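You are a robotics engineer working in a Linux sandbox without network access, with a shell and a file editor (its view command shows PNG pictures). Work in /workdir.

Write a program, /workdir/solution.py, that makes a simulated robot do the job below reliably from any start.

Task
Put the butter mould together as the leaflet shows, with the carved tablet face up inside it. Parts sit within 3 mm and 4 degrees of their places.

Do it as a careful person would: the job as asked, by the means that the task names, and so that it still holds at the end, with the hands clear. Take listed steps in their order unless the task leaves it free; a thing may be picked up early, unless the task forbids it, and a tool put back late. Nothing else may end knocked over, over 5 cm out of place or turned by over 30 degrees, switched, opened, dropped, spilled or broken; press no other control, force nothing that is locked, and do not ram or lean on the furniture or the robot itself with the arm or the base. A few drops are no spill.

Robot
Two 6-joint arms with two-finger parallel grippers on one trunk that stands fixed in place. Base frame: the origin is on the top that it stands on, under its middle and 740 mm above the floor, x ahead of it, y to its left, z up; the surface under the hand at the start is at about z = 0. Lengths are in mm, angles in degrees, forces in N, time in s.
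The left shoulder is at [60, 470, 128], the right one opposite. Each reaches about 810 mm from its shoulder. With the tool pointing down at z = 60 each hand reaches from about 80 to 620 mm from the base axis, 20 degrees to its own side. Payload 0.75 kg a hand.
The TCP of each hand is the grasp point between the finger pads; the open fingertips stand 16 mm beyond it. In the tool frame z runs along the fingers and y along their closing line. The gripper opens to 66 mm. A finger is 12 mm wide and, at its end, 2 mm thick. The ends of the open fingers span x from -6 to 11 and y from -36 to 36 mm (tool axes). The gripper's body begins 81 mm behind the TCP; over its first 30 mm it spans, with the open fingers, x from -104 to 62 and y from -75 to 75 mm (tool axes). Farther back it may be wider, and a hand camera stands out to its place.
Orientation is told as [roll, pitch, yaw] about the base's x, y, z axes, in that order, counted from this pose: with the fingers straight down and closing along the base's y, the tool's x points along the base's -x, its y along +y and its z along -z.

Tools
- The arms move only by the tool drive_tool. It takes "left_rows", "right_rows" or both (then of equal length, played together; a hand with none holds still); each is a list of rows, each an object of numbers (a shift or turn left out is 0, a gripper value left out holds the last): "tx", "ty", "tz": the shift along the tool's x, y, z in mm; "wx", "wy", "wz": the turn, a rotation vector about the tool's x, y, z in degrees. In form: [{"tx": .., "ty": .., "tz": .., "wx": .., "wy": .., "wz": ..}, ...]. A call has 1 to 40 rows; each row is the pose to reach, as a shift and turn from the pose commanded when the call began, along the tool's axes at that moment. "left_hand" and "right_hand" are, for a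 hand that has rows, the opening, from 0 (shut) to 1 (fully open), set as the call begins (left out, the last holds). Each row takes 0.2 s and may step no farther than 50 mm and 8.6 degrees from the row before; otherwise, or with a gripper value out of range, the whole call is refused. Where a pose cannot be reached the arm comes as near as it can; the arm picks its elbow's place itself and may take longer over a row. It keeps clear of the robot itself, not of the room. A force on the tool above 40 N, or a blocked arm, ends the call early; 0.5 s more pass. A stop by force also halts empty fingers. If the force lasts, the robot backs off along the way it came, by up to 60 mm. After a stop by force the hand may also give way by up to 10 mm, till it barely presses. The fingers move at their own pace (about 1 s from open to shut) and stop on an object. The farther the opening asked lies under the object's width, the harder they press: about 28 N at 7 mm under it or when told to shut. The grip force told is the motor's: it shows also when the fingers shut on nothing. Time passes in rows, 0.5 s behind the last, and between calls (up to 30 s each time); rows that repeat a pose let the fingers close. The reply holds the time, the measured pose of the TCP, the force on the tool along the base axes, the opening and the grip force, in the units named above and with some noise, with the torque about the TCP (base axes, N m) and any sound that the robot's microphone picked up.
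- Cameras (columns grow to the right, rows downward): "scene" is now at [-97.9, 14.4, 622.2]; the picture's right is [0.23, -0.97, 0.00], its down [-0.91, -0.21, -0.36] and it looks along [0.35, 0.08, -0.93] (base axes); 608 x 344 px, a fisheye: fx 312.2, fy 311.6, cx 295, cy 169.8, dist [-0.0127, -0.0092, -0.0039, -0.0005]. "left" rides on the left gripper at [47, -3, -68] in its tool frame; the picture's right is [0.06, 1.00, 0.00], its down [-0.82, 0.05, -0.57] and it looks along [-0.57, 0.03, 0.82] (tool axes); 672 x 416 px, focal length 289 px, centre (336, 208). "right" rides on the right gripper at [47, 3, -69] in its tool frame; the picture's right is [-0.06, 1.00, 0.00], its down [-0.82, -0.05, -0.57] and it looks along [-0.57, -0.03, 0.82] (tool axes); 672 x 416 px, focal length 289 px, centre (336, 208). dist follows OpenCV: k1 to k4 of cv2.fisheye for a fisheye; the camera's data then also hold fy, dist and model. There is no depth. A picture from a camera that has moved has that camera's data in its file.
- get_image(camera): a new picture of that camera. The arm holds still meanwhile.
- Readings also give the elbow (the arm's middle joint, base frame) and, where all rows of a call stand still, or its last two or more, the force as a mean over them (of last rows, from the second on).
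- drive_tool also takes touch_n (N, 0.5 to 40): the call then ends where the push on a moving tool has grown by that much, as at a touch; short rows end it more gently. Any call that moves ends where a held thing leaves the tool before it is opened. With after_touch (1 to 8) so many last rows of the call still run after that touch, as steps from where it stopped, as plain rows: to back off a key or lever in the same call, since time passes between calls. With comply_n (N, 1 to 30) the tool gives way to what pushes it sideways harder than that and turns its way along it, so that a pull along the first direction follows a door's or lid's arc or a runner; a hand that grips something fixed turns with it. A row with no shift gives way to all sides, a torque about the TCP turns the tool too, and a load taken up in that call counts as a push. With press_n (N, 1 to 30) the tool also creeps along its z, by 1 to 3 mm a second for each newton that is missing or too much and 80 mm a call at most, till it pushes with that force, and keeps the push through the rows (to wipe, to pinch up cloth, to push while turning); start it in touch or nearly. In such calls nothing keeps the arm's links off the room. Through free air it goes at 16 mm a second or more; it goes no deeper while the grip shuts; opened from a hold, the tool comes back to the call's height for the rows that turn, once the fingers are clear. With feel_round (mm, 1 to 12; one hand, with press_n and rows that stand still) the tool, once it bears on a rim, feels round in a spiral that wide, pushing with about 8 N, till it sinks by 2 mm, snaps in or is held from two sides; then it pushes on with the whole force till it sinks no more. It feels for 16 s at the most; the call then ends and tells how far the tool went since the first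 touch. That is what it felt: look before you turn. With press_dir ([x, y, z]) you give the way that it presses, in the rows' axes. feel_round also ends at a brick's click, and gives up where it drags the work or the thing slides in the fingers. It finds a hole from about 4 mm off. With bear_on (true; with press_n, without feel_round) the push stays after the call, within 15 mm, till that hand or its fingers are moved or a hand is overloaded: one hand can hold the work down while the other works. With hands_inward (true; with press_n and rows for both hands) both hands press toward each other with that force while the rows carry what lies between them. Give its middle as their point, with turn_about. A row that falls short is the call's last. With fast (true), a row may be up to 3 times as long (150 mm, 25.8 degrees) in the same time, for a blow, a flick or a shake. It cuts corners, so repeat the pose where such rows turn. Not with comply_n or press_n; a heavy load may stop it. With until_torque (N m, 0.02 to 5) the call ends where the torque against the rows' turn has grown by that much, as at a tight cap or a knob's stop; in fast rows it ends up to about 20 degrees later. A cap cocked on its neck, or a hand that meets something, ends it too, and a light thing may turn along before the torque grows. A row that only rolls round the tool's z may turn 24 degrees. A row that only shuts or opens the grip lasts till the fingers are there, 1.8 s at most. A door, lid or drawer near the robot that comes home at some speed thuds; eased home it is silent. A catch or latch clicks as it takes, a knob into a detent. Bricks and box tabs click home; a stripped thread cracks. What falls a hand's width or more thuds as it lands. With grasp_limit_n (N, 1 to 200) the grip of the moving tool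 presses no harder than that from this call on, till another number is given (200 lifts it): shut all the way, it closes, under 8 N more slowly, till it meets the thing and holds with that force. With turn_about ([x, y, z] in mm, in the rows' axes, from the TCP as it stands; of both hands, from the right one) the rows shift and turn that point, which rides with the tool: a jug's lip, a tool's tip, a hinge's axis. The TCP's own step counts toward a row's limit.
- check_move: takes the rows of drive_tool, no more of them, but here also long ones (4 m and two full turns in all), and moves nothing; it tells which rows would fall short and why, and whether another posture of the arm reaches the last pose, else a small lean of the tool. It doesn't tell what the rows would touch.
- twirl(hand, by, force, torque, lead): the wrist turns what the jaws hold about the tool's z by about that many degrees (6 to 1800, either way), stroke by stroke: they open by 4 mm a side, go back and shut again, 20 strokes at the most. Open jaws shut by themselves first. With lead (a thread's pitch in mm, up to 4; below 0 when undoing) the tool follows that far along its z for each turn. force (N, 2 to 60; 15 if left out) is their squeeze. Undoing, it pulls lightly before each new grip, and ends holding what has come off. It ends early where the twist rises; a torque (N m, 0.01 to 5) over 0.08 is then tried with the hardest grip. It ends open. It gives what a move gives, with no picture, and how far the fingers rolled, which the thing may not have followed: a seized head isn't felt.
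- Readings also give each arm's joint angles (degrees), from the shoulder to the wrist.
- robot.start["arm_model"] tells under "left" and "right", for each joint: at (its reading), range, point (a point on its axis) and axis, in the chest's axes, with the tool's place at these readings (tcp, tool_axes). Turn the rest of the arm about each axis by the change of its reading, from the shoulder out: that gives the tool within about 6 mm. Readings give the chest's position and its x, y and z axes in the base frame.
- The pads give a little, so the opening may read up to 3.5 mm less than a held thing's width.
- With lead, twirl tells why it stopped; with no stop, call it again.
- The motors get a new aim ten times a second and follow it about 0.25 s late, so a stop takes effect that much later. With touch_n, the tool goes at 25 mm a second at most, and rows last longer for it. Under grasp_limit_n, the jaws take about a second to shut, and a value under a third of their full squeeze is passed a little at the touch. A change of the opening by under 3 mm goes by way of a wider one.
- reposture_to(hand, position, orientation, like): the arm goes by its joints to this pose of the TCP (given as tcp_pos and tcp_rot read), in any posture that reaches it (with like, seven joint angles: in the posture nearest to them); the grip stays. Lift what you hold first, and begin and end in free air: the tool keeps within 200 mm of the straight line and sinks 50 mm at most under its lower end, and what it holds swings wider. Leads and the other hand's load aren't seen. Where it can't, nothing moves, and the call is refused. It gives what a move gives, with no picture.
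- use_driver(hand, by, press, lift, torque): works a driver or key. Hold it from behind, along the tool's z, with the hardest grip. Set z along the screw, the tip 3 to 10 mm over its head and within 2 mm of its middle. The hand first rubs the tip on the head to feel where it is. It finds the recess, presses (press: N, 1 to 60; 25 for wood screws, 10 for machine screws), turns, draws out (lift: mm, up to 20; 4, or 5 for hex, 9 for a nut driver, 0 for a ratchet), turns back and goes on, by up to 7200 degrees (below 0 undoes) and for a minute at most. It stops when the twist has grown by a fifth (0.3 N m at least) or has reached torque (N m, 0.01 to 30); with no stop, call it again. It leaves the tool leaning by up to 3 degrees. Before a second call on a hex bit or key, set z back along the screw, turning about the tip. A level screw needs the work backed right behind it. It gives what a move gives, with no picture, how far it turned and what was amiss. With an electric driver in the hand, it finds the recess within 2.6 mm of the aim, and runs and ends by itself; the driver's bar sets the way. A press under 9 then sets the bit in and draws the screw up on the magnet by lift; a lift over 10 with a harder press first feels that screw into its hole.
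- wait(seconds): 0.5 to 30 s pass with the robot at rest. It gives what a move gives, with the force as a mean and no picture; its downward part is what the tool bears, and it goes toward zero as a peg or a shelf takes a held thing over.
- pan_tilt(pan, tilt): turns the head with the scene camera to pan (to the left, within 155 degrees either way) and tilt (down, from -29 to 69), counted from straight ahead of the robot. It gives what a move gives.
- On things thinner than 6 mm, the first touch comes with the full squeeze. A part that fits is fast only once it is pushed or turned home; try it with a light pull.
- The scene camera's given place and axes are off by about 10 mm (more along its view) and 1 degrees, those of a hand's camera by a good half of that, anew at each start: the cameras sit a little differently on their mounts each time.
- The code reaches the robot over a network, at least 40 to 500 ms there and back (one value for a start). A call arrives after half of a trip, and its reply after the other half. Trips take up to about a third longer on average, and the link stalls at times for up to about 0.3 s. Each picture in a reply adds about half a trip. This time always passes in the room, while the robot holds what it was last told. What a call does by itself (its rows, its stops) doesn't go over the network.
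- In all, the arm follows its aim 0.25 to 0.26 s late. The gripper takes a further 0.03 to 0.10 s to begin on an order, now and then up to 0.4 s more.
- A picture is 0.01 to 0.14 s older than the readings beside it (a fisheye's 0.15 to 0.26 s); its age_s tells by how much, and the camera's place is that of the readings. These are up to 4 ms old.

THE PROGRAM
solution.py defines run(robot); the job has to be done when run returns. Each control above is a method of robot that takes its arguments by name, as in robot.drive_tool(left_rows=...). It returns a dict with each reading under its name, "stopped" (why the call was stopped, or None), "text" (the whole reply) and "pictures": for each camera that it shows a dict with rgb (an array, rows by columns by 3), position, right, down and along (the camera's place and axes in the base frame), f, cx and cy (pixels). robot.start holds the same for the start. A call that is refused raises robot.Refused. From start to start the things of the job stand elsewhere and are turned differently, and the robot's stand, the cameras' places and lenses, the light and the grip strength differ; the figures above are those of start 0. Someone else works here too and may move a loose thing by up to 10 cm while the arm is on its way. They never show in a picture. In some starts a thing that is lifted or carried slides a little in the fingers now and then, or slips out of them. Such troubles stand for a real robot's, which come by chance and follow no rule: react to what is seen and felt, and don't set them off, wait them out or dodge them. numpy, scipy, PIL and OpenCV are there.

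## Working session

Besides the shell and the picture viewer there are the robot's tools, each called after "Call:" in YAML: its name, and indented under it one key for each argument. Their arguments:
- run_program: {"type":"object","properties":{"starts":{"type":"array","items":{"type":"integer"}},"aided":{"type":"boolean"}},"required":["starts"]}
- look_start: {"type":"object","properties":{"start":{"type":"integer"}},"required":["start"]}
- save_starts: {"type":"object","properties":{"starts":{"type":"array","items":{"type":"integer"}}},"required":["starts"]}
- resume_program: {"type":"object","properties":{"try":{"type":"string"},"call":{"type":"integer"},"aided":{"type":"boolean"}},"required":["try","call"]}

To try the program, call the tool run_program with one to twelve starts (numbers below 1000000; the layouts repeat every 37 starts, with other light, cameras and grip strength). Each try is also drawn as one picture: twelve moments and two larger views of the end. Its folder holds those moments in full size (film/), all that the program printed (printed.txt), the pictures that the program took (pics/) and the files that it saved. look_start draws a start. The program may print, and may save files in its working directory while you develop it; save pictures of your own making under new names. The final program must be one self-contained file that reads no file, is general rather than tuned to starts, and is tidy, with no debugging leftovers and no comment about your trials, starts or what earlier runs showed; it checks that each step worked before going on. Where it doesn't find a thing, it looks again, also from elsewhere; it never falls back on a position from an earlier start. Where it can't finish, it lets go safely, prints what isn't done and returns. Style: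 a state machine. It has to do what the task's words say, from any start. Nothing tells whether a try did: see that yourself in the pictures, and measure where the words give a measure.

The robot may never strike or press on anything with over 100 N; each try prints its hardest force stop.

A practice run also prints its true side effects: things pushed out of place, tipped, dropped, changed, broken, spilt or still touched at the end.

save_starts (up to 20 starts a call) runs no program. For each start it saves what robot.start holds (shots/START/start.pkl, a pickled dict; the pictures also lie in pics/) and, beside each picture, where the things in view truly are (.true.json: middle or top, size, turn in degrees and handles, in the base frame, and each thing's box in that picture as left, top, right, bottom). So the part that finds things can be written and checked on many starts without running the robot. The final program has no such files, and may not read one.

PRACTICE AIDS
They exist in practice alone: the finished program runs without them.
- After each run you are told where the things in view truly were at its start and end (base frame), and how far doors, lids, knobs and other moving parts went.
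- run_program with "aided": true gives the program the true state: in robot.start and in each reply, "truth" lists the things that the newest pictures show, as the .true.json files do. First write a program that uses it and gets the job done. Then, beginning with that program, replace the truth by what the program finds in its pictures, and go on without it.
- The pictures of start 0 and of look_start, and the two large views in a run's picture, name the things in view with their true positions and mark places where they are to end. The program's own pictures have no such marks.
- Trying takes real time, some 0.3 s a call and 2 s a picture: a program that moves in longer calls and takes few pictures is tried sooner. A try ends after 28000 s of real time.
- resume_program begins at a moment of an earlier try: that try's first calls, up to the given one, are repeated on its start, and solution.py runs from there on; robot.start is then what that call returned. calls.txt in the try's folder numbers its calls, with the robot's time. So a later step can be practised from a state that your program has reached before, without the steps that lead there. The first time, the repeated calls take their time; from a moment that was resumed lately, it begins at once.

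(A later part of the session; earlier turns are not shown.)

```bash
cd /workdir; cat dev/src/6_job.py
```

```text
# ---------------------------------------------------------------- the job

class State(Enum):
    PREPARE = auto()
    SURVEY = auto()
    SEARCH = auto()
    CHOOSE = auto()
    INSPECT = auto()
    DRAG = auto()
    GRASP = auto()
    OFFER = auto()
    TAKE_OVER = auto()
    CARRY = auto()
    SET_DOWN = auto()
    AIM = auto()
    ENTER = auto()
    SEAT = auto()
    LIFT_OUT = auto()
    RELEASE = auto()
    CHECK = auto()
    RETREAT = auto()
    GIVE_UP = auto()
    FINISH = auto()
    DONE = auto()


PATIENCE = 16
BASE_MOVES = 3
DRAGS = 3
ENTRY_TRIES = 4
AWKWARD = 6
# Places to look at a part from: the turn round it, and the shift and height from its grasp.
VIEWS = ((0, 45, 110), (0, 20, 85), (0, 70, 95), (180, 45, 100),
         (0, -10, 120), (180, 10, 120), (90, 45, 110), (-90, 45, 110))
# How often the hand cameras look for a lost thing, and where if nothing else hints at a place.
LOOKS = 10
SPOTS = [np.array((x, y)) for x in (330., 130.) for y in (0, 260, -260)]


class Job:
    """The state machine. Each state is a method that returns the next state."""

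    def __init__(self, robot):
        self.robot, self.belief = robot, Belief()
        self.scene = Scene(robot, self.belief)
        self.arms = [Arm(robot, self.belief, self.scene, side) for side in ('left', 'right')]
        self.arms[0].partner, self.arms[1].partner = self.arms[::-1]
        self.placed = {}
        self.plan, self.corner, self.entries = None, None, 0
        self.handed_over, self.pushed = set(), Counter()
        self.tries, self.reason = Counter(), 'too many tries'

    def run(self, state=State.PREPARE):
        while state is not State.DONE:
            try:
                state = getattr(self, state.name.lower())()
            except (Trouble, self.robot.Refused) as trouble:
                state = self.recover(state, trouble)

    def patient(self):
        """Count a try at the present step, and tell whether another is worth making."""
        self.tries[len(self.placed)] += 1
        return self.tries[len(self.placed)] < PATIENCE

    def left_to_do(self):
        """The kinds of part that aren't in place yet, in the leaflet's order."""
        return list((Counter(ORDER) - Counter(part.kind for part in self.placed)).elements())

    def recover(self, state, trouble):
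        """Note what a trouble tells about the things, and choose how to go on."""
        if state is State.GIVE_UP:
            return State.FINISH
        self.reason = str(trouble)
        part = self.plan and self.plan.part
        if isinstance(trouble, Missing) and state is State.INSPECT:
            self.tries['missing', part] += 1
            stray = part is not self.scene.base and (part in self.scene.strays or self.tries['missing', part] > 2)
            if stray or part.parent is None:
                self.scene.lose(part, stray)
        if not self.patient():
            return State.GIVE_UP
        if not all(arm.calibrated for arm in self.arms):
            return State.PREPARE
        if state in (State.ENTER, State.SEAT) and self.plan.arm.held is not None and self.deep():
            return State.RELEASE
        return State.SURVEY if self.plan is None or state in (State.SEARCH, State.CHOOSE, State.RETREAT) else State.RETREAT

    def retreat(self):
        """Take the working hand up and out of whatever it is in."""
        arm = self.plan.arm
        if arm.held is None:
            arm.set_fingers(max(arm.opening, grip_of(self.plan.part).opening))
        arm.rise(45)
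        self.straighten()
        return State.SURVEY

    def give_up(self):
        """Set down what a hand still holds, on a free place if there is one."""
        for arm in self.arms:
            if arm.held is not None:
                with suppress(Trouble, self.robot.Refused):
                    self.plan = self.plan_table([arm], [arm.held])
                    arm.travel(self.tool_for(ABOVE))
                for _ in range(4):
                    arm.press([arm.pose()] * 25, 3)
                part, arm.held = arm.held, None
                arm.set_fingers(grip_of(part).opening)
                arm.rise(60)
        return State.FINISH

    def finish(self):
        for arm in self.arms:
            with suppress(Trouble, self.robot.Refused):
                arm.park()
        if self.left_to_do():
            print('Not in place: %s (%s).' % (', '.join(self.left_to_do()), self.reason))
        else:
            print('The butter mould is together.')
        return State.DONE

    # ---- finding things and planning

    def prepare(self):
        """Take both hands out of the head camera's way, and learn how their cameras sit."""
        self.scene.survey()
        for arm, swing in itertools.product(self.arms, (25, -10, 60)):
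            if not arm.calibrated:
                arm.bend()
                arm.travel(arm.rest_pose(swing), margin=60)
                arm.calibrate()
        if not all(arm.calibrated for arm in self.arms):
            raise Trouble('the fingers were not seen')
        return State.SURVEY

    def survey(self):
        """Find all things with the head camera; what doesn't show may be hidden by an arm."""
        for swing in (25, 100, -10):
            for arm in self.arms:
                arm.park(swing)
            self.scene.survey()
            if self.scene.lost <= self.scene.strays:
                break
        return State.SEARCH if self.scene.missed() else State.CHOOSE

    def search(self):
        """Look for lost things with the hand cameras. The job can go on without those that it doesn't need."""
        for thing in self.scene.things:
            if thing in self.scene.lost and self.scene.missed():
                self.look_for(thing)
        for arm in self.arms:
            arm.park()
        if self.scene.missed():
            self.tries[len(self.placed)] += 3
            raise Trouble('not found: ' + ', '.join(self.scene.missed()))
        return State.CHOOSE

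    def look_for(self, thing):
        """Look where a thing was last, where the head camera saw wood, and elsewhere; each time from another side."""
        last, box = thing.pose()[:2, 3], self.scene.outline(thing)[0]
        spots = [last, *self.scene.spots, last, *SPOTS]
        for _ in range(LOOKS):
            spot = spots.pop(0) if spots else last
            options = lookouts(self.scene, [arm for arm in self.arms if arm.held is None], spot)
            if not options:
                continue
            arm, poses = options[self.tries['looks', thing] % len(options)]
            arm.partner.park()
            pose = Relief(arm.camera, arm.scan(poses)).locate(box, self.scene.obstacles())
            if pose is not None and norm(apply(pose, box.mean(0))[:2] - spot) > 60:
                spots.insert(0, apply(pose, box.mean(0))[:2])
            elif pose is not None and self.identify(arm, thing, pose):
                return
            else:
                self.tries['looks', thing] += 1

    def identify(self, arm, thing, pose):
        """Decide by the arm's last picture which way round a thing lies that is about at this pose."""
        if not self.scene.place(arm.camera, arm.picture, thing, self.scene.alike(thing, pose), .7):
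            return False
        arm.look(thing)
        base = self.scene.base
        within = inv(base.pose()) @ thing.pose()
        if any(distance(seat, within) < 15 for seat in self.free_seats(thing.kind)):
            thing.attach(base, within, (1.5, 1, 1.5, 2, 2, 1))
        return True

    def choose(self):
        """Plan the next step of the leaflet."""
        if not self.left_to_do():
            return State.FINISH
        if not self.patient():
            return State.GIVE_UP
        base, kind = self.scene.base, self.left_to_do()[0]
        for arm in self.arms:
            if arm.held is not None:
                arm.held.jog()
                arm.look(arm.held)
                if arm.held.fallen():
                    self.plan, _ = self.plan_rescue([arm], arm.held)
                    return State.OFFER
                seats = self.free_seats(kind) if arm.held.kind == kind else []
                self.plan = best_plan(self.scene, [arm], [arm.held], base, seats) or self.plan_table([arm], [arm.held])
                return State.CARRY
        parts = [part for part in self.scene.all(kind) if part not in self.placed]
        parts = [part for part in parts if part.parent is base] or parts
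        strays = [part for part in parts if part in self.scene.strays]
        if strays:
            self.plan, _ = self.plan_rescue(self.arms, strays[0])
        else:
            self.plan = self.plan_base() or self.plan_part(self.arms, parts)
        return State.INSPECT

    def plan_base(self):
        """How to bring the empty base to where the arms can work on it; None if it stays."""
        base = self.scene.base
        if self.tries['base'] < BASE_MOVES and not any(thing.parent is base for thing in self.scene.things):
            for site in base_sites(self.scene, self.arms)[:150]:
                if distance(site, base.pose()) < 1:
                    break
                plan = best_plan(self.scene, self.arms, [base], None, either_way('base', site))
                if plan is not None:
                    return plan
        return None

    def plan_part(self, arms, parts):
        """How to fit one of the parts, or first to set it down where that is easier."""
        base = self.scene.base
        plan = best_plan(self.scene, arms, parts, base, self.free_seats(parts[0].kind))
        if plan is None:
            return self.plan_table(arms, parts)
        if plan.cost > AWKWARD and plan.part not in self.handed_over and plan.part.parent is not base:
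            with suppress(Trouble):
                return min(plan, self.plan_table(arms, [plan.part]), key=lambda plan: plan.cost)
        return plan

    def plan_table(self, arms, parts):
        """How to set one of the parts down where it can be taken on easily."""
        plans = []
        for part in parts:
            for rank, place in enumerate(shared_places(self.scene, self.arms, part)[:100]):
                plan = best_plan(self.scene, arms, [part], None, [place])
                if plan is not None:
                    plans.append(plan._replace(cost=plan.cost + self.onward_cost(part, place) + rank / 20))
                if plans and min(plan.cost for plan in plans) < rank / 10 + AWKWARD:
                    break
        if not plans:
            raise Trouble('no arm can bring the %s on' % parts[0].kind)
        return min(plans, key=lambda plan: plan.cost)

    def plan_rescue(self, arms, part):
        """How to lift a stray part, or first to draw it to where there is room for that; and which it is."""
        lift = drag = None
        with suppress(Trouble):
            lift = best_offer(self.scene, arms, part) if part.fallen() else self.plan_part(arms, [part])
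        cramped = lift is None or part.lie in FLAT and (
            lift.cost > AWKWARD or straddle(self.scene, lift.arm, part, lift.grasp)[1] < 5)
        if cramped and part.parent is None and self.tries['drags', part] < DRAGS:
            drag = best_drag(self.scene, arms, part)
        if lift is drag is None:
            raise Trouble('there is no way to lift the %s' % part.kind)
        return (lift, State.GRASP) if drag is None else (drag, State.DRAG)

    def onward_cost(self, part, place):
        """What it would cost to fit a part from a place on the table."""
        now, part.parent, part.value = (part.parent, part.value), None, place
        plan = best_plan(self.scene, self.arms, [part], self.scene.base, self.free_seats(part.kind))
        part.parent, part.value = now
        return 2 * HAND_OVER if plan is None else plan.cost

    def free_seats(self, kind):
        taken = [seat for part, seat in self.placed.items() if part.kind == kind]
        return [turned for seat in SEATS.get(kind, ()) for turned in either_way(kind, seat)
                if all(norm(seat[:3, 3] - other[:3, 3]) > 20 for other in taken)]

    def view(self, enough):
        """Look at the part from above, and from elsewhere until it is seen and that is enough."""
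        _, arm, part, grasp, _, _ = self.plan
        looks = 0
        for turn, shift, height in VIEWS:
            pose = part.footprint() @ motion(rz=turn) @ part.rest() @ grasp @ motion(x=shift)
            pose = arm.within_reach(raised(pose, height))
            if looks < 3 and arm.reaches(pose) and arm.clearance([pose], FULL_OPENING)[0] > 10:
                looks += 1
                arm.travel(pose, margin=35, opening=FULL_OPENING)
                with suppress(Missing):
                    arm.look(part, *[self.scene.base] * (part.parent is self.scene.base))
                    if enough() or looks == 3:
                        return
        raise Missing('the %s is not where it was seen' % part.kind)

    def inspect(self):
        """Look at the part closely, and choose the grasp anew with what that shows."""
        _, arm, part, _, _, _ = self.plan
        if part in self.scene.strays:
            self.view(lambda: True)
            if not self.identify(arm, part, part.pose()):
                raise Trouble('it is not clear how the %s lies' % part.kind)
            self.plan, state = self.plan_rescue([arm], part)
            if state is State.DRAG or part.fallen():
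                return state
        self.view(lambda: part.kind != 'side' or part.grooves > .8)
        _, _, _, _, parent, seat = self.plan
        seats = either_way(part.kind, seat) if parent is None else self.free_seats(part.kind)
        if part.parent is parent is not None:
            seats = [min(seats, key=lambda place: distance(place, part.value))]
        plan = best_plan(self.scene, [arm], [part], parent, seats)
        if plan is None:
            raise Trouble('there is no way to grasp the %s' % part.kind)
        self.plan = plan
        return State.GRASP

    # ---- moving a part

    def hover(self, arm, part, grasp, grip, up):
        """Bring the open fingers before their grasp, from the side that is up in the part's frame."""
        def before(length):
            return part.pose() @ motion(*np.multiply(up, grip.depth + length)) @ grasp

        arm.travel(before(30), opening=grip.opening)
        for _ in range(3):
            arm.settle(before(10))
            arm.look(part)
            miss = six(inv(before(10)) @ arm.pose())
            if norm(miss[:2]) < 3 and norm(miss[3:]) < 1.5:
                break

    def drag(self):
        """Set the fingertips on a part that can't be grasped, and draw it into the open."""
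        _, arm, part, grasp, _, seat = self.plan
        self.tries['drags', part] += 1
        self.hover(arm, part, grasp, grip_of(part)._replace(opening=DRAG_OPENING, depth=0), part.pose()[2, :3])
        arm.slide(raised(part.pose() @ grasp, 3), 2.)
        arm.press([arm.pose()] * 15, 3)
        arm.press(arm.through([arm.pose(), seat @ inv(part.pose()) @ arm.pose()], 3.5, 1), 3)
        part.value = seat
        self.scene.lose(part, stray=True)
        arm.rise(50)
        return State.SURVEY

    def grasp(self):
        _, arm, part, grasp, parent, _ = self.plan
        grip = grip_of(part)
        self.hover(arm, part, grasp, grip, part.rest()[2, :3])
        if part.lie in FLAT:
            way, _ = straddle(self.scene, arm, part, grasp)
            arm.settle(way[0], 2.)
            arm.follow(arm.through(way, 1., 1.))
        else:
            arm.settle(part.pose() @ grasp)
        if (arm.pose() - part.pose() @ grasp)[2, 3] > 3:
            raise Trouble('the fingers did not get round the %s' % part.kind)
        stuck = part.parent is parent is not None and self.deep() and self.pushed[part] < 2
        arm.take(part, grasp, grip.width)
        self.scene.strays.discard(part)
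        self.entries = 0
        if stuck:
            self.pushed[part] += 1
            return State.SEAT
        arm.rise(8 if part.kind == 'base' else 25)
        return State.OFFER if part.fallen() else State.CARRY

    def offer(self):
        """Hold a fallen board up aslant."""
        _, arm, part, _, _, seat = self.plan
        part.swivel(2, 1)
        arm.look(part)
        arm.travel(seat @ inv(part.value))
        part.swivel(1, .5)
        arm.look(part)
        return State.TAKE_OVER

    def take_over(self):
        """Take the offered board by its top edge with the other hand, to stand it on the table."""
        _, giver, part, _, _, _ = self.plan
        arm, grip = giver.partner, GRIPS[part.kind]
        grasp = take_over_grasp(arm, part, part.pose(), giver.pose())
        if grasp is None:
            raise Trouble('the other hand cannot take the %s' % part.kind)
        try:
            arm.travel(part.pose() @ motion(z=90) @ grasp @ motion(x=20), opening=grip.opening)
            arm.look(part)
            self.hover(arm, part, grasp, grip, (0, 0, 1))
            arm.settle(part.pose() @ grasp)
            arm.take(part, grasp, grip.width)
        except Trouble:
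            arm.set_fingers(grip.opening)
            arm.withdraw(60)
            arm.park()
            raise
        opening, giver.held, part.lie = grip_of(part).opening, None, UPRIGHT
        giver.set_fingers(opening)
        giver.withdraw(60)
        giver.park()
        part.swivel(2, 1)
        arm.look(part)
        self.plan = self.plan_table([arm], [part])
        return State.CARRY

    def target(self, level=0):
        """Where the part has to go, in the light of how the sides stand at a level over their feet."""
        _, _, part, _, parent, seat = self.plan
        if parent is None:
            return seat
        sides = [side for side in self.placed if side.kind == 'side']
        if part.kind == 'side' or len(sides) < 2:
            return parent.pose() @ seat
        right, left = sorted((apply(side.value, [seat[0, 3] * np.sign(side.value[0, 0]), 0, level]) for side in sides),
                             key=lambda mark: mark[1])
        between = planar(*(left + right)[:2] / 2, heading(left - right) - 90)
        return parent.pose() @ between @ motion(x=-seat[0, 3]) @ seat

    def tool_for(self, height):
        return raised(self.target(), height) @ inv(self.plan.part.value)

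    def tool_leaning(self, corner, place):
        return self.target(SIDE_HEIGHT) @ leaning(self.plan.part.kind, corner, *place) @ inv(self.plan.part.value)

    def miss(self):
        """How the part stands from its target, in the target's axes."""
        return six(inv(self.target()) @ self.plan.part.pose())

    def heights(self):
        return corner_heights(self.plan.part.kind, motion(*self.miss()))

    def deep(self):
        """Whether the part is so far inside its seat that it may be let go, and shouldn't be pulled out."""
        return self.heights().max() < .6 * ENTRIES[self.plan.part.kind].rim and norm(self.miss()[:2]) < 8

    def carry(self):
        _, arm, part, _, parent, seat = self.plan
        part.swivel(2, .5)
        if parent is None:
            height, margin = (8, 14) if part.kind == 'base' else (ABOVE, CLEARANCE)
            arm.travel(self.tool_for(height), margin)
            arm.look(part)
            return State.SET_DOWN
        entry = ENTRIES[part.kind]
        for view in self.views_past(arm, parent) if part.kind == 'rammer' else [self.tool_for(entry.top + 32)]:
            arm.travel(arm.within_reach(view))
            arm.look(part, parent)

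        def awkwardness(corner):
            unseen = apply(part.value, np.multiply(entry.corner, [*corner, 1]))[0] < 0
            return unseen + strain(arm.stretch(self.tool_leaning(corner, entry.approach[0])))

        corners = sorted(leading_corners(seat), key=awkwardness)
        corners = [corner for corner in corners if awkwardness(corner) < awkwardness(corners[0]) + 10]
        self.corner = corners[self.entries % len(corners)]
        return State.AIM

    def views_past(self, arm, base):
        """Poses to the left and right of the mould from which it shows best past the held part."""
        views = []
        for sign in BOTH:
            poses = [raised(self.tool_for(0) @ motion(x, sign * y), 60) for x in (-15, 15, 45) for y in (70, 100, 130)]
            room = arm.clearance(poses, arm.opening)
            poses = [pose for pose, gap in zip(poses, room) if gap > 15 and arm.reaches(pose)]
            views += sorted(poses, key=lambda pose: arm.would_see(pose, base))[-1:]
        return sorted(views, key=lambda pose: distance(arm.pose(), pose))

    def set_down(self):
        self.push_home(4)
        if self.miss()[2] > 6:
            raise Trouble('the %s does not come down on the table' % self.plan.part.kind)
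        return State.RELEASE

    def aim(self):
        """Hold the part leaning over its seat, corrected by pictures."""
        _, arm, part, _, parent, _ = self.plan
        corner, place = self.corner, ENTRIES[part.kind].approach[0]
        if norm(self.miss()[:2]) > 10:
            above = arm.within_reach(raised(self.tool_leaning(corner, place), 15))
            if norm(self.miss()[:2]) > 50:
                arm.travel(above, margin=12)
            else:
                arm.slide(above, 10)
        for last in (False, False, False, True):
            arm.settle(self.tool_leaning(corner, place), 2.)
            part.swivel(.3, .1)
            arm.look(part, parent)
            miss = six(inv(self.tool_leaning(corner, place) @ part.value) @ part.pose())
            if last or norm(miss[:2]) < 1.2 and norm(miss[3:]) < 1 and miss[2] > -3:
                break
            arm.rise(6)
        return State.ENTER

    def enter(self):
        """Bring the leading corner into the opening, slide it to the walls and level the part."""
        _, arm, part, _, _, _ = self.plan
        entry, corner = ENTRIES[part.kind], self.corner
        self.entries += 1
        way = [self.tool_leaning(corner, place) for place in entry.approach[1:] + entry.sweep]
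        down = len(entry.approach) - 1
        arm.follow(arm.through([arm.pose()] + way[:down], 1.5, 1))
        if entry.sweep:
            sweep = arm.through(way[down - 1:], .7, 1.2)
            arm.press(sweep[:1] * 6 + sweep + sweep[-1:] * 4, 2.2)
        self.look_in_touch()
        return State.SEAT

    def seat(self):
        """Push the part home. One that is still on the rim gets a light wiggle only."""
        kind = self.plan.part.kind
        entry = ENTRIES[kind]
        for again in range(3):
            if self.heights().max() < entry.rim - 2:
                self.push_home(3.5 + again, np.multiply(entry.wiggle, again > 0))
            elif again == 0 and any(entry.wiggle):
                self.push_home(2.2, entry.wiggle)
            else:
                break
            self.look_in_touch()
            if sits(kind, motion(*self.miss()), 1.4):
                return State.RELEASE
        return State.RELEASE if self.deep() else State.LIFT_OUT

    def push_home(self, push, wiggle=(0, 0)):
        """Hold the part square over its place and push it down till it sinks no more."""
        _, arm, part, _, parent, seat = self.plan
        outward = 0 if parent is None else -inward(seat) * ENTRIES[part.kind].outward
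        shifts = np.array([(-1, 0), (1, 0), (0, 0), (0, -1), (0, 1), (0, 0)]) * wiggle
        for _ in range(5):
            height = self.miss()[2]
            way = [self.target() @ motion(x, y + outward, height) @ inv(part.value) for x, y in shifts]
            poses = arm.through([arm.pose()] + way, 1, 1)
            arm.press(poses + poses[-1:] * int(np.clip(height / 2.5, 4, 20)), push)
            shifts = shifts[-1:]
            if height - self.miss()[2] < 1.5 or self.miss()[2] < 0:
                break

    def lean_of(self, part):
        """How far a part that is in place can lean: only a side does, and little under a clamp."""
        if part.kind != 'side':
            return 0
        return 2.5 if any(other.kind == 'clamp' for other in self.placed) else 8

    def look_in_touch(self):
        """Look at a part that touches the mould, and so may have turned in the fingers and moved it."""
        _, arm, part, _, parent, _ = self.plan
        part.swivel(3, .4)
        parent.loosen((1.5, 1.5, 0, 0, 0, .7))
        for other in self.placed:
            other.loosen((.3, .3, .1, .3 + self.lean_of(other) / 3.5, .1, .2))
        arm.look(part, parent)
        if self.heights().min() < -3:
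            # Nothing sinks below its seat, so the fit is wrong; the highest corner is all that counts.
            level = raised(self.target(), max(0, self.heights().max()))
            part.attach(arm.tool, inv(arm.pose()) @ level, (2, 1, 2, 1, 3, 1))

    def straighten(self):
        """Parts that are in place rest on their seats once nothing touches them, but may stay leaning."""
        for part, seat in self.placed.items():
            limits = np.array([1, 1, 0, self.lean_of(part), 0, 1])
            rest = np.clip(six(inv(seat) @ part.value), -limits, limits)
            part.attach(part.parent, seat @ motion(*rest), (.5, .5, .2, .5 + limits[3] / 8, .1, .3))

    def lift_out(self):
        """Take the part off the rim for another try; after several, set it down to grasp it anew."""
        _, arm, part, _, parent, _ = self.plan
        arm.rise(max(8, ENTRIES[part.kind].top + 12 - self.heights().min()), 3.)
        parent.loosen((1.5, 1.5, 0, 0, 0, .7))
        self.straighten()
        if self.entries >= ENTRY_TRIES:
            self.plan = self.plan_table([arm], [part])
        return State.CARRY

    def release(self):
        _, arm, part, _, parent, seat = self.plan
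        pose = part.pose()
        arm.held = None
        if parent is None:
            part.attach(None, planar(*pose[:2, 3], heading(pose[:, 0])), (2, 2, .2, .1, .1, 1.5))
            self.tries['base'] += part.kind == 'base'
            self.handed_over.add(part)
        else:
            half = six(inv(parent.pose() @ seat) @ pose) / 2
            part.attach(parent, seat @ motion(*half), np.hypot(half, (1, 1, 1.5, 1.5, 1, .6)))
            parent.loosen((1, 1, 0, 0, 0, .5))
            self.straighten()
        arm.set_fingers(GRIPS[part.kind].opening)
        arm.rise(GRIPS[part.kind].depth + 25)
        return State.CHECK

    def check(self):
        """See that the part stays where it was put, and that those it doesn't lock still sit right."""
        _, _, part, _, parent, seat = self.plan
        if parent is None:
            self.view(lambda: True)
            return State.SURVEY
        seats = {**self.placed, part: seat}
        loose = [other for other in seats if other.kind == part.kind or (other.kind, part.kind) == ('side', 'end')]

        def amiss():
            return [other for other in loose if not sits(other.kind, inv(seats[other]) @ other.value)]

        self.view(lambda: not amiss())
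        wrong = amiss()
        self.placed = {other: place for other, place in seats.items() if other not in wrong}
        self.straighten()
        if wrong:
            raise Trouble('the %s does not sit right' % wrong[0].kind)
        return State.SURVEY


def run(robot):
    Job(robot).run()
```

```bash
cd /workdir; cat dev/src/3_survey.py dev/src/3_survey_relief.py; cat dev/x5.py; cat dev/x2.py
```

```text
# ---------------------------------------------------------------- finding things with the head camera

GRID = 3.
GRID_X, GRID_Y = np.arange(-140, 780, GRID), np.arange(-750, 750, GRID)
LEAFLET_SLOPE = 20


class Survey:
    """A picture laid onto level planes, where the footprints of things are searched."""

    def __init__(self, camera, picture):
        self.camera, self.picture, self.planes, self.maps = camera, picture, {}, {}
        table = ramp(picture.warmth, -.06, -.12) * ramp(picture.light, 25, 45)
        _, labels, stats, _ = cv2.connectedComponentsWithStats((table > .5).astype(np.uint8))
        large = np.isin(labels, 1 + np.flatnonzero(stats[1:, cv2.CC_STAT_AREA] > 1500))
        level = np.median(picture.rgb[large][:, 1])
        tone = picture.rgb[..., 1] / level
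        blue = (picture.rgb[..., 1] - picture.rgb[..., 2]) / (picture.rgb[..., 1] + picture.rgb[..., 2] + 10)
        wood = np.maximum(ramp(picture.warmth, -.03, .07) * ramp(blue, .04, .11), ramp(picture.warmth, .08, .14))
        self.cues = {'wood': wood, 'table': table, 'dark': wood * (1 - .6 * ramp(tone, .5, .8)),
                     'light': wood * (.4 + .6 * ramp(tone, .3, .55)),
                     'paper': ramp(tone, .7, 1.) * ramp(abs(picture.warmth - .02), .12, .07) * ramp(blue, .16, .11)}
        top = cv2.convexHull(cv2.findNonZero(large.astype(np.uint8)))
        self.free = cv2.fillConvexPoly(np.zeros_like(wood), top, 1.) * ~picture.mask

    def plane(self, image, height):
        if height not in self.planes:
            x, y = np.meshgrid(GRID_X, GRID_Y, indexing='ij')
            pixels = self.camera.project(np.stack([x, y, np.full_like(x, height)], -1))
            self.planes[height] = (pixels - .5).astype(np.float32)
        return cv2.remap(image.astype(np.float32), self.planes[height], None, cv2.INTER_LINEAR)

    def layer(self, cue, height):
        if (cue, height) not in self.maps:
            self.maps[cue, height] = self.plane(self.cues[cue] * self.free, height)
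        return self.maps[cue, height]

    def strike_out(self, pose, boxes):
        """Leave what these boxes cover out of later searches."""
        for box in boxes:
            corners = self.camera.project(apply(pose, corners_of(box)))
            cv2.fillConvexPoly(self.free, cv2.convexHull(np.rint(corners - .5).astype(np.int32)), 0.)
        self.maps.clear()

    @staticmethod
    def best_place(terms, where, yaws):
        """The place and turn with the highest score; a term is a map, points on it and a weight."""
        def scores(places):
            cos, sin = np.cos(np.radians(places[:, 2:])), np.sin(np.radians(places[:, 2:]))
            total = 0
            for image, points, weight in terms:
                x = (places[:, :1] + cos * points[:, 0] - sin * points[:, 1] - GRID_X[0]) / GRID
                y = (places[:, 1:2] + sin * points[:, 0] + cos * points[:, 1] - GRID_Y[0]) / GRID
                total = total + weight * sample(image, np.stack([y, x], -1) + .5).mean(1)
            return total

        cells = np.argwhere(where[::2, ::2]) * 2 * GRID + [GRID_X[0], GRID_Y[0]]
        if not len(cells):
            return 0., np.zeros(3)
        cells = cells[::1 + len(cells) // 8000]
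        places = [np.c_[cells, np.full(len(cells), yaw)] for yaw in yaws]
        order = np.argsort(-np.concatenate([scores(batch) for batch in places]))
        places = np.concatenate(places)[order[:40]]
        for step in (3, 1.5, .75):
            places = (places[:, None] + step * np.array(list(itertools.product((-1, 0, 1), repeat=3)))).reshape(-1, 3)
            score = scores(places)
            order = np.argsort(-score)
            places = places[order[:20]]
        return score[order[0]], places[0]

    def find(self, boxes, dark, yaw):
        """The score and pose of the likeliest wooden thing made of these boxes, within a quarter turn of a yaw."""
        terms = []
        for low, high in boxes:
            x, y = (np.linspace(a + 2, b - 2, int(np.clip((b - a) / 10, 2, 9))) for a, b in zip(low[:2], high[:2]))
            image = np.minimum(self.layer('wood', low[2]), self.layer('dark' if dark else 'light', high[2]))
            terms.append((image, np.array(list(itertools.product(x, y))), 1 / len(boxes)))
        low, high = boxes[:, 0].min(0) - [5, 5, 0], boxes[:, 1].max(0) + [5, 5, 0]
        ring = [(x, y) for x in np.linspace(low[0], high[0], 10) for y in (low[1], high[1])]
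        ring += [(x, y) for y in np.linspace(low[1], high[1], 7)[1:-1] for x in (low[0], high[0])]
        terms.append((np.minimum(self.layer('wood', low[2]), self.layer('wood', high[2])), np.array(ring), -1))
        score, place = self.best_place(terms, terms[0][0] > .3, yaw + np.arange(-85, 90, 10))
        return score, planar(*place)

    def spots(self):
        """Where wood shows that hasn't been struck out, the largest patch first."""
        wood = cv2.erode(self.layer('wood', 15), np.ones((3, 3))) > .5
        _, _, stats, centres = cv2.connectedComponentsWithStats(wood.astype(np.uint8))
        largest = 1 + np.argsort(-stats[1:, cv2.CC_STAT_AREA])[:2]
        return list(centres[largest, ::-1] * GRID + [GRID_X[0], GRID_Y[0]])

    def find_leaflet(self):
        """The score and pose of the leaflet's near bottom edge; its x points away from the robot."""
        paper, table = self.plane(self.cues['paper'], 0), self.plane(self.cues['table'], 0)
        along = np.linspace(-200, 200, 21)
        terms = [(paper, np.array([(x, y) for x in (5, 12, 40) for y in along]), 1),
                 (paper, np.array([(x, y) for x in (-6, -25) for y in along]), -.5),
                 (table, np.array([(x, y) for x in (-6, -25) for y in along]), .2),
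                 (table, np.array([(x, s * y) for x in (5, 20) for y in (222, 240) for s in BOTH]), .4)]
        near_table = cv2.dilate(table, np.ones((7, 7))) > .5
        score, place = self.best_place(terms, (paper > .4) & near_table & (GRID_X > 100)[:, None], range(-45, 46, 3))
        return score / 1.6, planar(*place)


LEAFLET_FACE = motion(ry=LEAFLET_SLOPE)
TRUNK = [block(100, 100, 0, 50), block(72, 72, 50, 75), block(52, 52, 75, 110)]
ARM_FOOT = [block(170, 170, 0, 6), block(120, 120, 0, 70), block(105, 105, 0, 170), block(110, 90, 0, 45, x=-115)]
FIXTURES = [placed_boxes(np.eye(4), TRUNK), placed_boxes(motion(z=100, ry=-22), [block(42, 42, 0, 500)]),
            placed_boxes(motion(60, 470), ARM_FOOT), placed_boxes(motion(60, -470), ARM_FOOT)]


class Scene:
    """All things on the table, as far as they have been found. Strays are parts that may lie any way up."""

    def __init__(self, robot, belief):
        self.robot, self.belief = robot, belief
        robot.pan_tilt(pan=0, tilt=63)
        picture = robot.get_image(camera='scene')['pictures']['scene']
        self.camera = Camera(belief, None, camera_pose(picture), (8, 8, 12, .9, .9, .9), picture)
        self.leaflet = Frame(belief, None, np.eye(4), ON_TABLE)
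        self.things = [Body(belief, kind, None, np.eye(4), ON_TABLE)
                       for kind in ('base', 'side holder', 'end holder', 'rammer', 'tablet', 'clamp', 'clamp')]
        self.lost, self.strays, self.spots = set(self.things) | {self.leaflet}, set(), []
        for holder in self.things[1:3]:
            kind, seats = RACKS[holder.kind]
            self.things += [Body(belief, kind, holder, seat, (1, 1, .2, 1, .1, .5)) for seat in seats]
        self.base = self.things[0]

    def all(self, kind):
        return [thing for thing in self.things if thing.kind == kind]

    def known(self):
        return [thing for thing in self.things if not any(thing.rides_on(lost) for lost in self.lost)]

    def missed(self):
        return [thing.kind for thing in self.things if thing not in self.known() and thing.kind not in RACKS]

    def obstacles(self, without=None, beside=None):
        """The boxes of all but one thing, and but the frame named beside it with all that it carries."""
        sets = [placed_boxes(thing.pose(), thing.shape.hulls) for thing in self.known()
                if thing is not without and not thing.rides_on(beside)]
        if self.leaflet not in self.lost:
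            sets.append(placed_boxes(self.leaflet.pose() @ LEAFLET_FACE, [[[0, -215, 0], [170, 215, 283]]]))
        return join_boxes(sets + FIXTURES)

    def outline(self, thing):
        """The boxes that a thing and what stands in it show from afar."""
        boxes = [block(105, 14, LEG_HEIGHT, 46) if thing.kind == 'clamp' else thing.shape.blocks[0]]
        for other in self.things:
            if other.parent is thing and other.kind in ('side', 'end'):
                boxes.append(np.sort(apply(other.value, other.shape.bounds), 0).round())
        return np.array(boxes)

    def survey(self):
        """Check all things in a head picture, and search it for those that are lost."""
        survey = Survey(self.camera, Picture(self.robot.get_image(camera='scene')['pictures']['scene']['rgb']))
        score, pose = survey.find_leaflet()
        if score > .55 and (self.leaflet in self.lost or norm((pose - self.leaflet.pose())[:2, 3]) > 20):
            self.leaflet.attach(None, pose, ON_TABLE)
            self.camera.tie(self.leaflet, 5)
            self.lost.discard(self.leaflet)
        # While something is lost, another thing may have been taken for it.
        self.confirm(survey, self.things, .65 if self.lost else .55)
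        self.search(survey)

    def search(self, survey):
        """Look for the lost things that should be standing on the table, the plainest first."""
        def guess(thing):
            return survey.find(self.outline(thing), thing.shape.dark, heading(thing.pose()[:, 0]))

        if self.leaflet not in self.lost:
            survey.strike_out(self.leaflet.pose() @ LEAFLET_FACE, [[[0, -215, 0], [10, 215, 283]]])
        for thing in self.known():
            survey.strike_out(thing.pose(), thing.shape.hulls)
        lost = [thing for thing in self.things if thing in self.lost - self.strays]
        for thing in sorted(lost, key=lambda thing: -guess(thing)[0]):
            score, pose = guess(thing)
            if score > (.25 if thing.kind in BOARDS else .5) \
                    and self.place(survey.camera, survey.picture, thing, [pose], .5):
                survey.strike_out(thing.pose(), self.outline(thing))
        if lost:
            self.confirm(survey, lost, .55)
        self.spots = survey.spots()

    def alike(self, thing, pose):
        """The poses above the table at which a thing fills much the same room as at this one.

        Only the edges of a side or a clamp tell its top from its bottom; other things count as right side up if they can.
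        """
        middle = motion(*self.outline(thing)[0].mean(0))
        corners = np.concatenate([corners_of(box) for box in thing.shape.hulls])
        turns = itertools.product((0, 90) if thing.kind == 'end' else (0,), (0, 180), (0, 180))
        poses = [pose @ middle @ motion(ry=ry) @ motion(rx=rx) @ motion(rz=rz) @ inv(middle) for ry, rx, rz in turns]
        lowest = np.array([apply(pose, corners)[:, 2].min() for pose in poses])
        poses = list(itertools.compress(poses, lowest > min(lowest.max(), 0) - 4))
        return poses if thing.kind in ('side', 'clamp') else [pose for pose in poses if pose[2, 2] >= 0] or poses

    def place(self, camera, picture, thing, poses, least):
        """Put a thing at that of the poses which fits a picture best; tells whether any fits."""
        def assume(pose):
            thing.lay(pose)
            camera.tie(thing, 8 if thing is self.base and len(group) > 1 else 3)

        def merit(pose):
            assume(pose)
            sight = pooled(match(camera, picture, self.known(), group, group, spacing=2, least=0), thing)
            self.belief.restore(before)
            return sight.share * (sight.count >= 20)

        group, before = [body for body in self.things if body.rides_on(thing)], self.belief.snapshot()
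        self.lost.discard(thing)
        merits = [merit(pose) for pose in poses]
        if max(merits, default=0) > least:
            assume(poses[np.argmax(merits)])
        else:
            self.lose(thing)
        return thing not in self.lost

    def lose(self, thing, stray=False):
        """Keep no more of a thing's pose than a hint where to look for it."""
        thing.attach(None, thing.pose(), ON_TABLE)
        self.lost.add(thing)
        if stray:
            self.strays.add(thing)

    def confirm(self, survey, things, least):
        """Count as lost those of the things on the table that should show in a picture, but don't."""
        if self.known():
            sights = match(survey.camera, survey.picture, self.known(), self.known(), self.known(), spacing=2, least=.45)
            for thing in things:
                if thing.parent is None and pooled(sights, thing).count >= 20 and pooled(sights, thing).share < least:
                    self.lose(thing)


# ---------------------------------------------------------------- finding a dropped part with a hand camera

HEIGHTS = np.arange(0., 140, 2)


def grain(picture):
    return (picture.light - cv2.GaussianBlur(picture.light, (0, 0), 3)) * ~picture.mask


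class Relief:
    """The surface that pictures from a few places close together agree on, as seen in the last of them."""

    def __init__(self, camera, views):
        self.camera, (eye, picture) = camera, views[-1]
        self.back, size = inv(eye), picture.light.shape
        plane = (np.moveaxis(np.indices(size)[::-1], 0, -1) + .5 - camera.centre) / camera.scale()
        rays = np.dstack([plane, np.ones(size)]) @ eye[:3, :3].T
        own, marks = grain(picture), np.array([(200, 100), (400, 100), (200, 300), (400, 300)])

        def depth(height, ray):
            return (eye[2, 3] - height) / np.maximum(-ray[..., 2], .2)

        def likeness(pose, other, height):
            ray = rays[marks[:, 1], marks[:, 0]]
            pixels = camera.pixels(apply(inv(pose), eye[:3, 3] + ray * depth(height, ray)[:, None])) - .5
            other = cv2.warpPerspective(other, cv2.getPerspectiveTransform(*np.float32([pixels, marks])), size[::-1])
            both, first, second = (cv2.blur(product, (9, 9)) for product in (own * other, own * own, other * other))
            return both / np.sqrt(first * second + .02)

        others = [(pose, grain(other)) for pose, other in views[:-1]]
        scores = np.array([np.min([likeness(*other, height) for other in others], 0) for height in HEIGHTS])
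        wood = (picture.warmth > .02) & (scores.max(0) > .65) & ~picture.mask
        table = (picture.warmth < -.08) & (picture.light > 40) & ~picture.mask
        self.free = depth(HEIGHTS[scores.argmax(0)] * wood, rays) * (wood | table)
        self.points = (eye[:3, 3] + rays * self.free[..., None])[wood & (self.free < 380)]

    def locate(self, box, obstacles):
        """The pose of a box that covers most of the surface that the obstacles don't explain, or None."""
        random = np.random.default_rng(0)
        points = random.permutation(self.points[self.points[:, 2] > 5])[:6000]
        spots = np.tile(np.eye(4), (len(points), 1, 1))
        spots[:, :3, 3] = points
        points = points[gaps(spots, [np.zeros((2, 3))], obstacles) > 4][:250]
        if len(points) < 25:
            return None
        half = np.ptp(box, axis=0) / 2
        probes = np.array(list(itertools.product(*(np.linspace(1 - h, h - 1, int(2 + h / 12)) for h in half))))
        turns = Rotation.random(6000, random_state=0)
        places = random.choice(points, 6000) + turns.apply(random.uniform(-half, half, (6000, 3)))
        for width in np.geomspace(7, 1.8, 20):
            axes = turns.as_matrix()
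            off = (abs((points - places[:, None]) @ axes) - half).max(-1)
            inside = probes @ axes.transpose(0, 2, 1) + places[:, None]
            local = apply(self.back, inside)
            free = sample(self.free.astype(np.float32), self.camera.pixels(local))
            wrong = np.maximum(ramp(free - local[..., 2], 3, 3 + 2 * width), ramp(-inside[..., 2], 1, 1 + 2 * width))
            cover = agreement(off, 1, width).mean(1)
            best = np.argsort(-cover * (1 - wrong.mean(1)) ** 2)[:120].repeat(15)
            spread = random.normal(0, width, (2, len(best), 3)) * random.random((len(best), 1))
            spread[:, ::15] = 0
            turns, places = turns[best] * Rotation.from_rotvec(spread[0] / half.max()), places[best] + spread[1]
        return motion(*places[0], *turns[0].as_rotvec(degrees=True)) @ motion(*-np.mean(box, 0))

def run(robot):
    import re
    job=Job(robot);out=[];rng=np.random.default_rng(int(time.time()*1e3)%100000+os.getpid());t0=time.time()
    for arm in job.arms:
      s=arm.outward
      arm.follow(arm.line([arm.chart(arm.pose()),arm.chart(raised(arm.pose(),60)),arm.chart(motion(330,400*s,250)@DOWN)],42))
    for arm in job.arms:
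      s=arm.outward
      for opening in (66,30):
        arm.set_fingers(opening)
        for n in range(110):
            b=-s*rng.uniform(-60,100);z=rng.choice([rng.uniform(3,50),rng.uniform(3,200)]);yaw=rng.uniform(-150,150);pitch=rng.choice([0,rng.uniform(-28,28),rng.uniform(-28,28)]);roll=rng.choice([0,0,rng.uniform(-12,12)])
            rs=np.arange(300,80,-6.)
            poses=[motion(60,470*s,rz=b)@motion(r,0,z,rz=yaw)@motion(ry=pitch)@motion(rx=roll)@DOWN for r in rs]
            way=[motion(60,470*s,rz=b/2)@motion(300,0,200,rz=yaw/2)@DOWN]
            rows=[dict(zip(ROW_KEYS,map(float,six(inv(arm.command)@p)))) for p in way+[raised(poses[0],60)]+poses]
            try:r=robot.check_move(**{arm.side+'_rows':rows})
            except robot.Refused as e:continue
            out.append((s,opening,b,z,yaw,pitch,roll,r['text']))
    pickle.dump(out,open('out.pkl','wb'));print(len(out),time.time()-t0)

# dev only: lets go of boards on the way, to practise what follows a slip
import random as _random
_rng=_random.Random(int(time.time()*1e6)+os.getpid());DEV['drops']=set(_rng.sample(DROP_STEPS if 'DROP_STEPS' in globals() else range(0,8),3))
_travel=Arm.travel
def travel(self,goal,margin=CLEARANCE,opening=None):
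    j=DEV['job']
    if DEV.get('state')=='carry' and self.held is not None and len(j.placed) in DEV['drops'] and self.held.kind!='base':
        DEV['drops'].discard(len(j.placed));poses=self.route(goal,28.,margin);k=_rng.randrange(1,max(2,len(poses)))
        self.follow(poses[:k]);part=self.held;at=part.pose()[:3,3].round()
        self.play([inverse(inv(self.shoulder)@self.command)]*3,self.held_width+8);self.set_fingers(0)
        DEV['dropped']=(part.kind,at);dlog('DROP',part.kind,k,len(poses),at)
        self.follow(poses[k-1:k])
    _travel(self,goal,margin,opening)
Arm.travel=travel
_survey=Scene.survey
def survey(self):
    _survey(self)
    if DEV.get('dropped'):
        kind,at=DEV.pop('dropped');c=[t for t in DEV['truth'] or [] if NAMES[t['name']]==kind]
        s=f"DROPPED {kind} from {at[2]:.0f}: "+' / '.join(f"{t['centre']} tilt {t['tilt']} z {t['foot_top_z']}" for t in sorted(c,key=lambda t:-t['tilt'])[:1])+f" lost {len(self.lost)}"
        dlog(s);print(f"{DEV['clock']:.0f}s",s.replace('.0',''))
Scene.survey=survey
```

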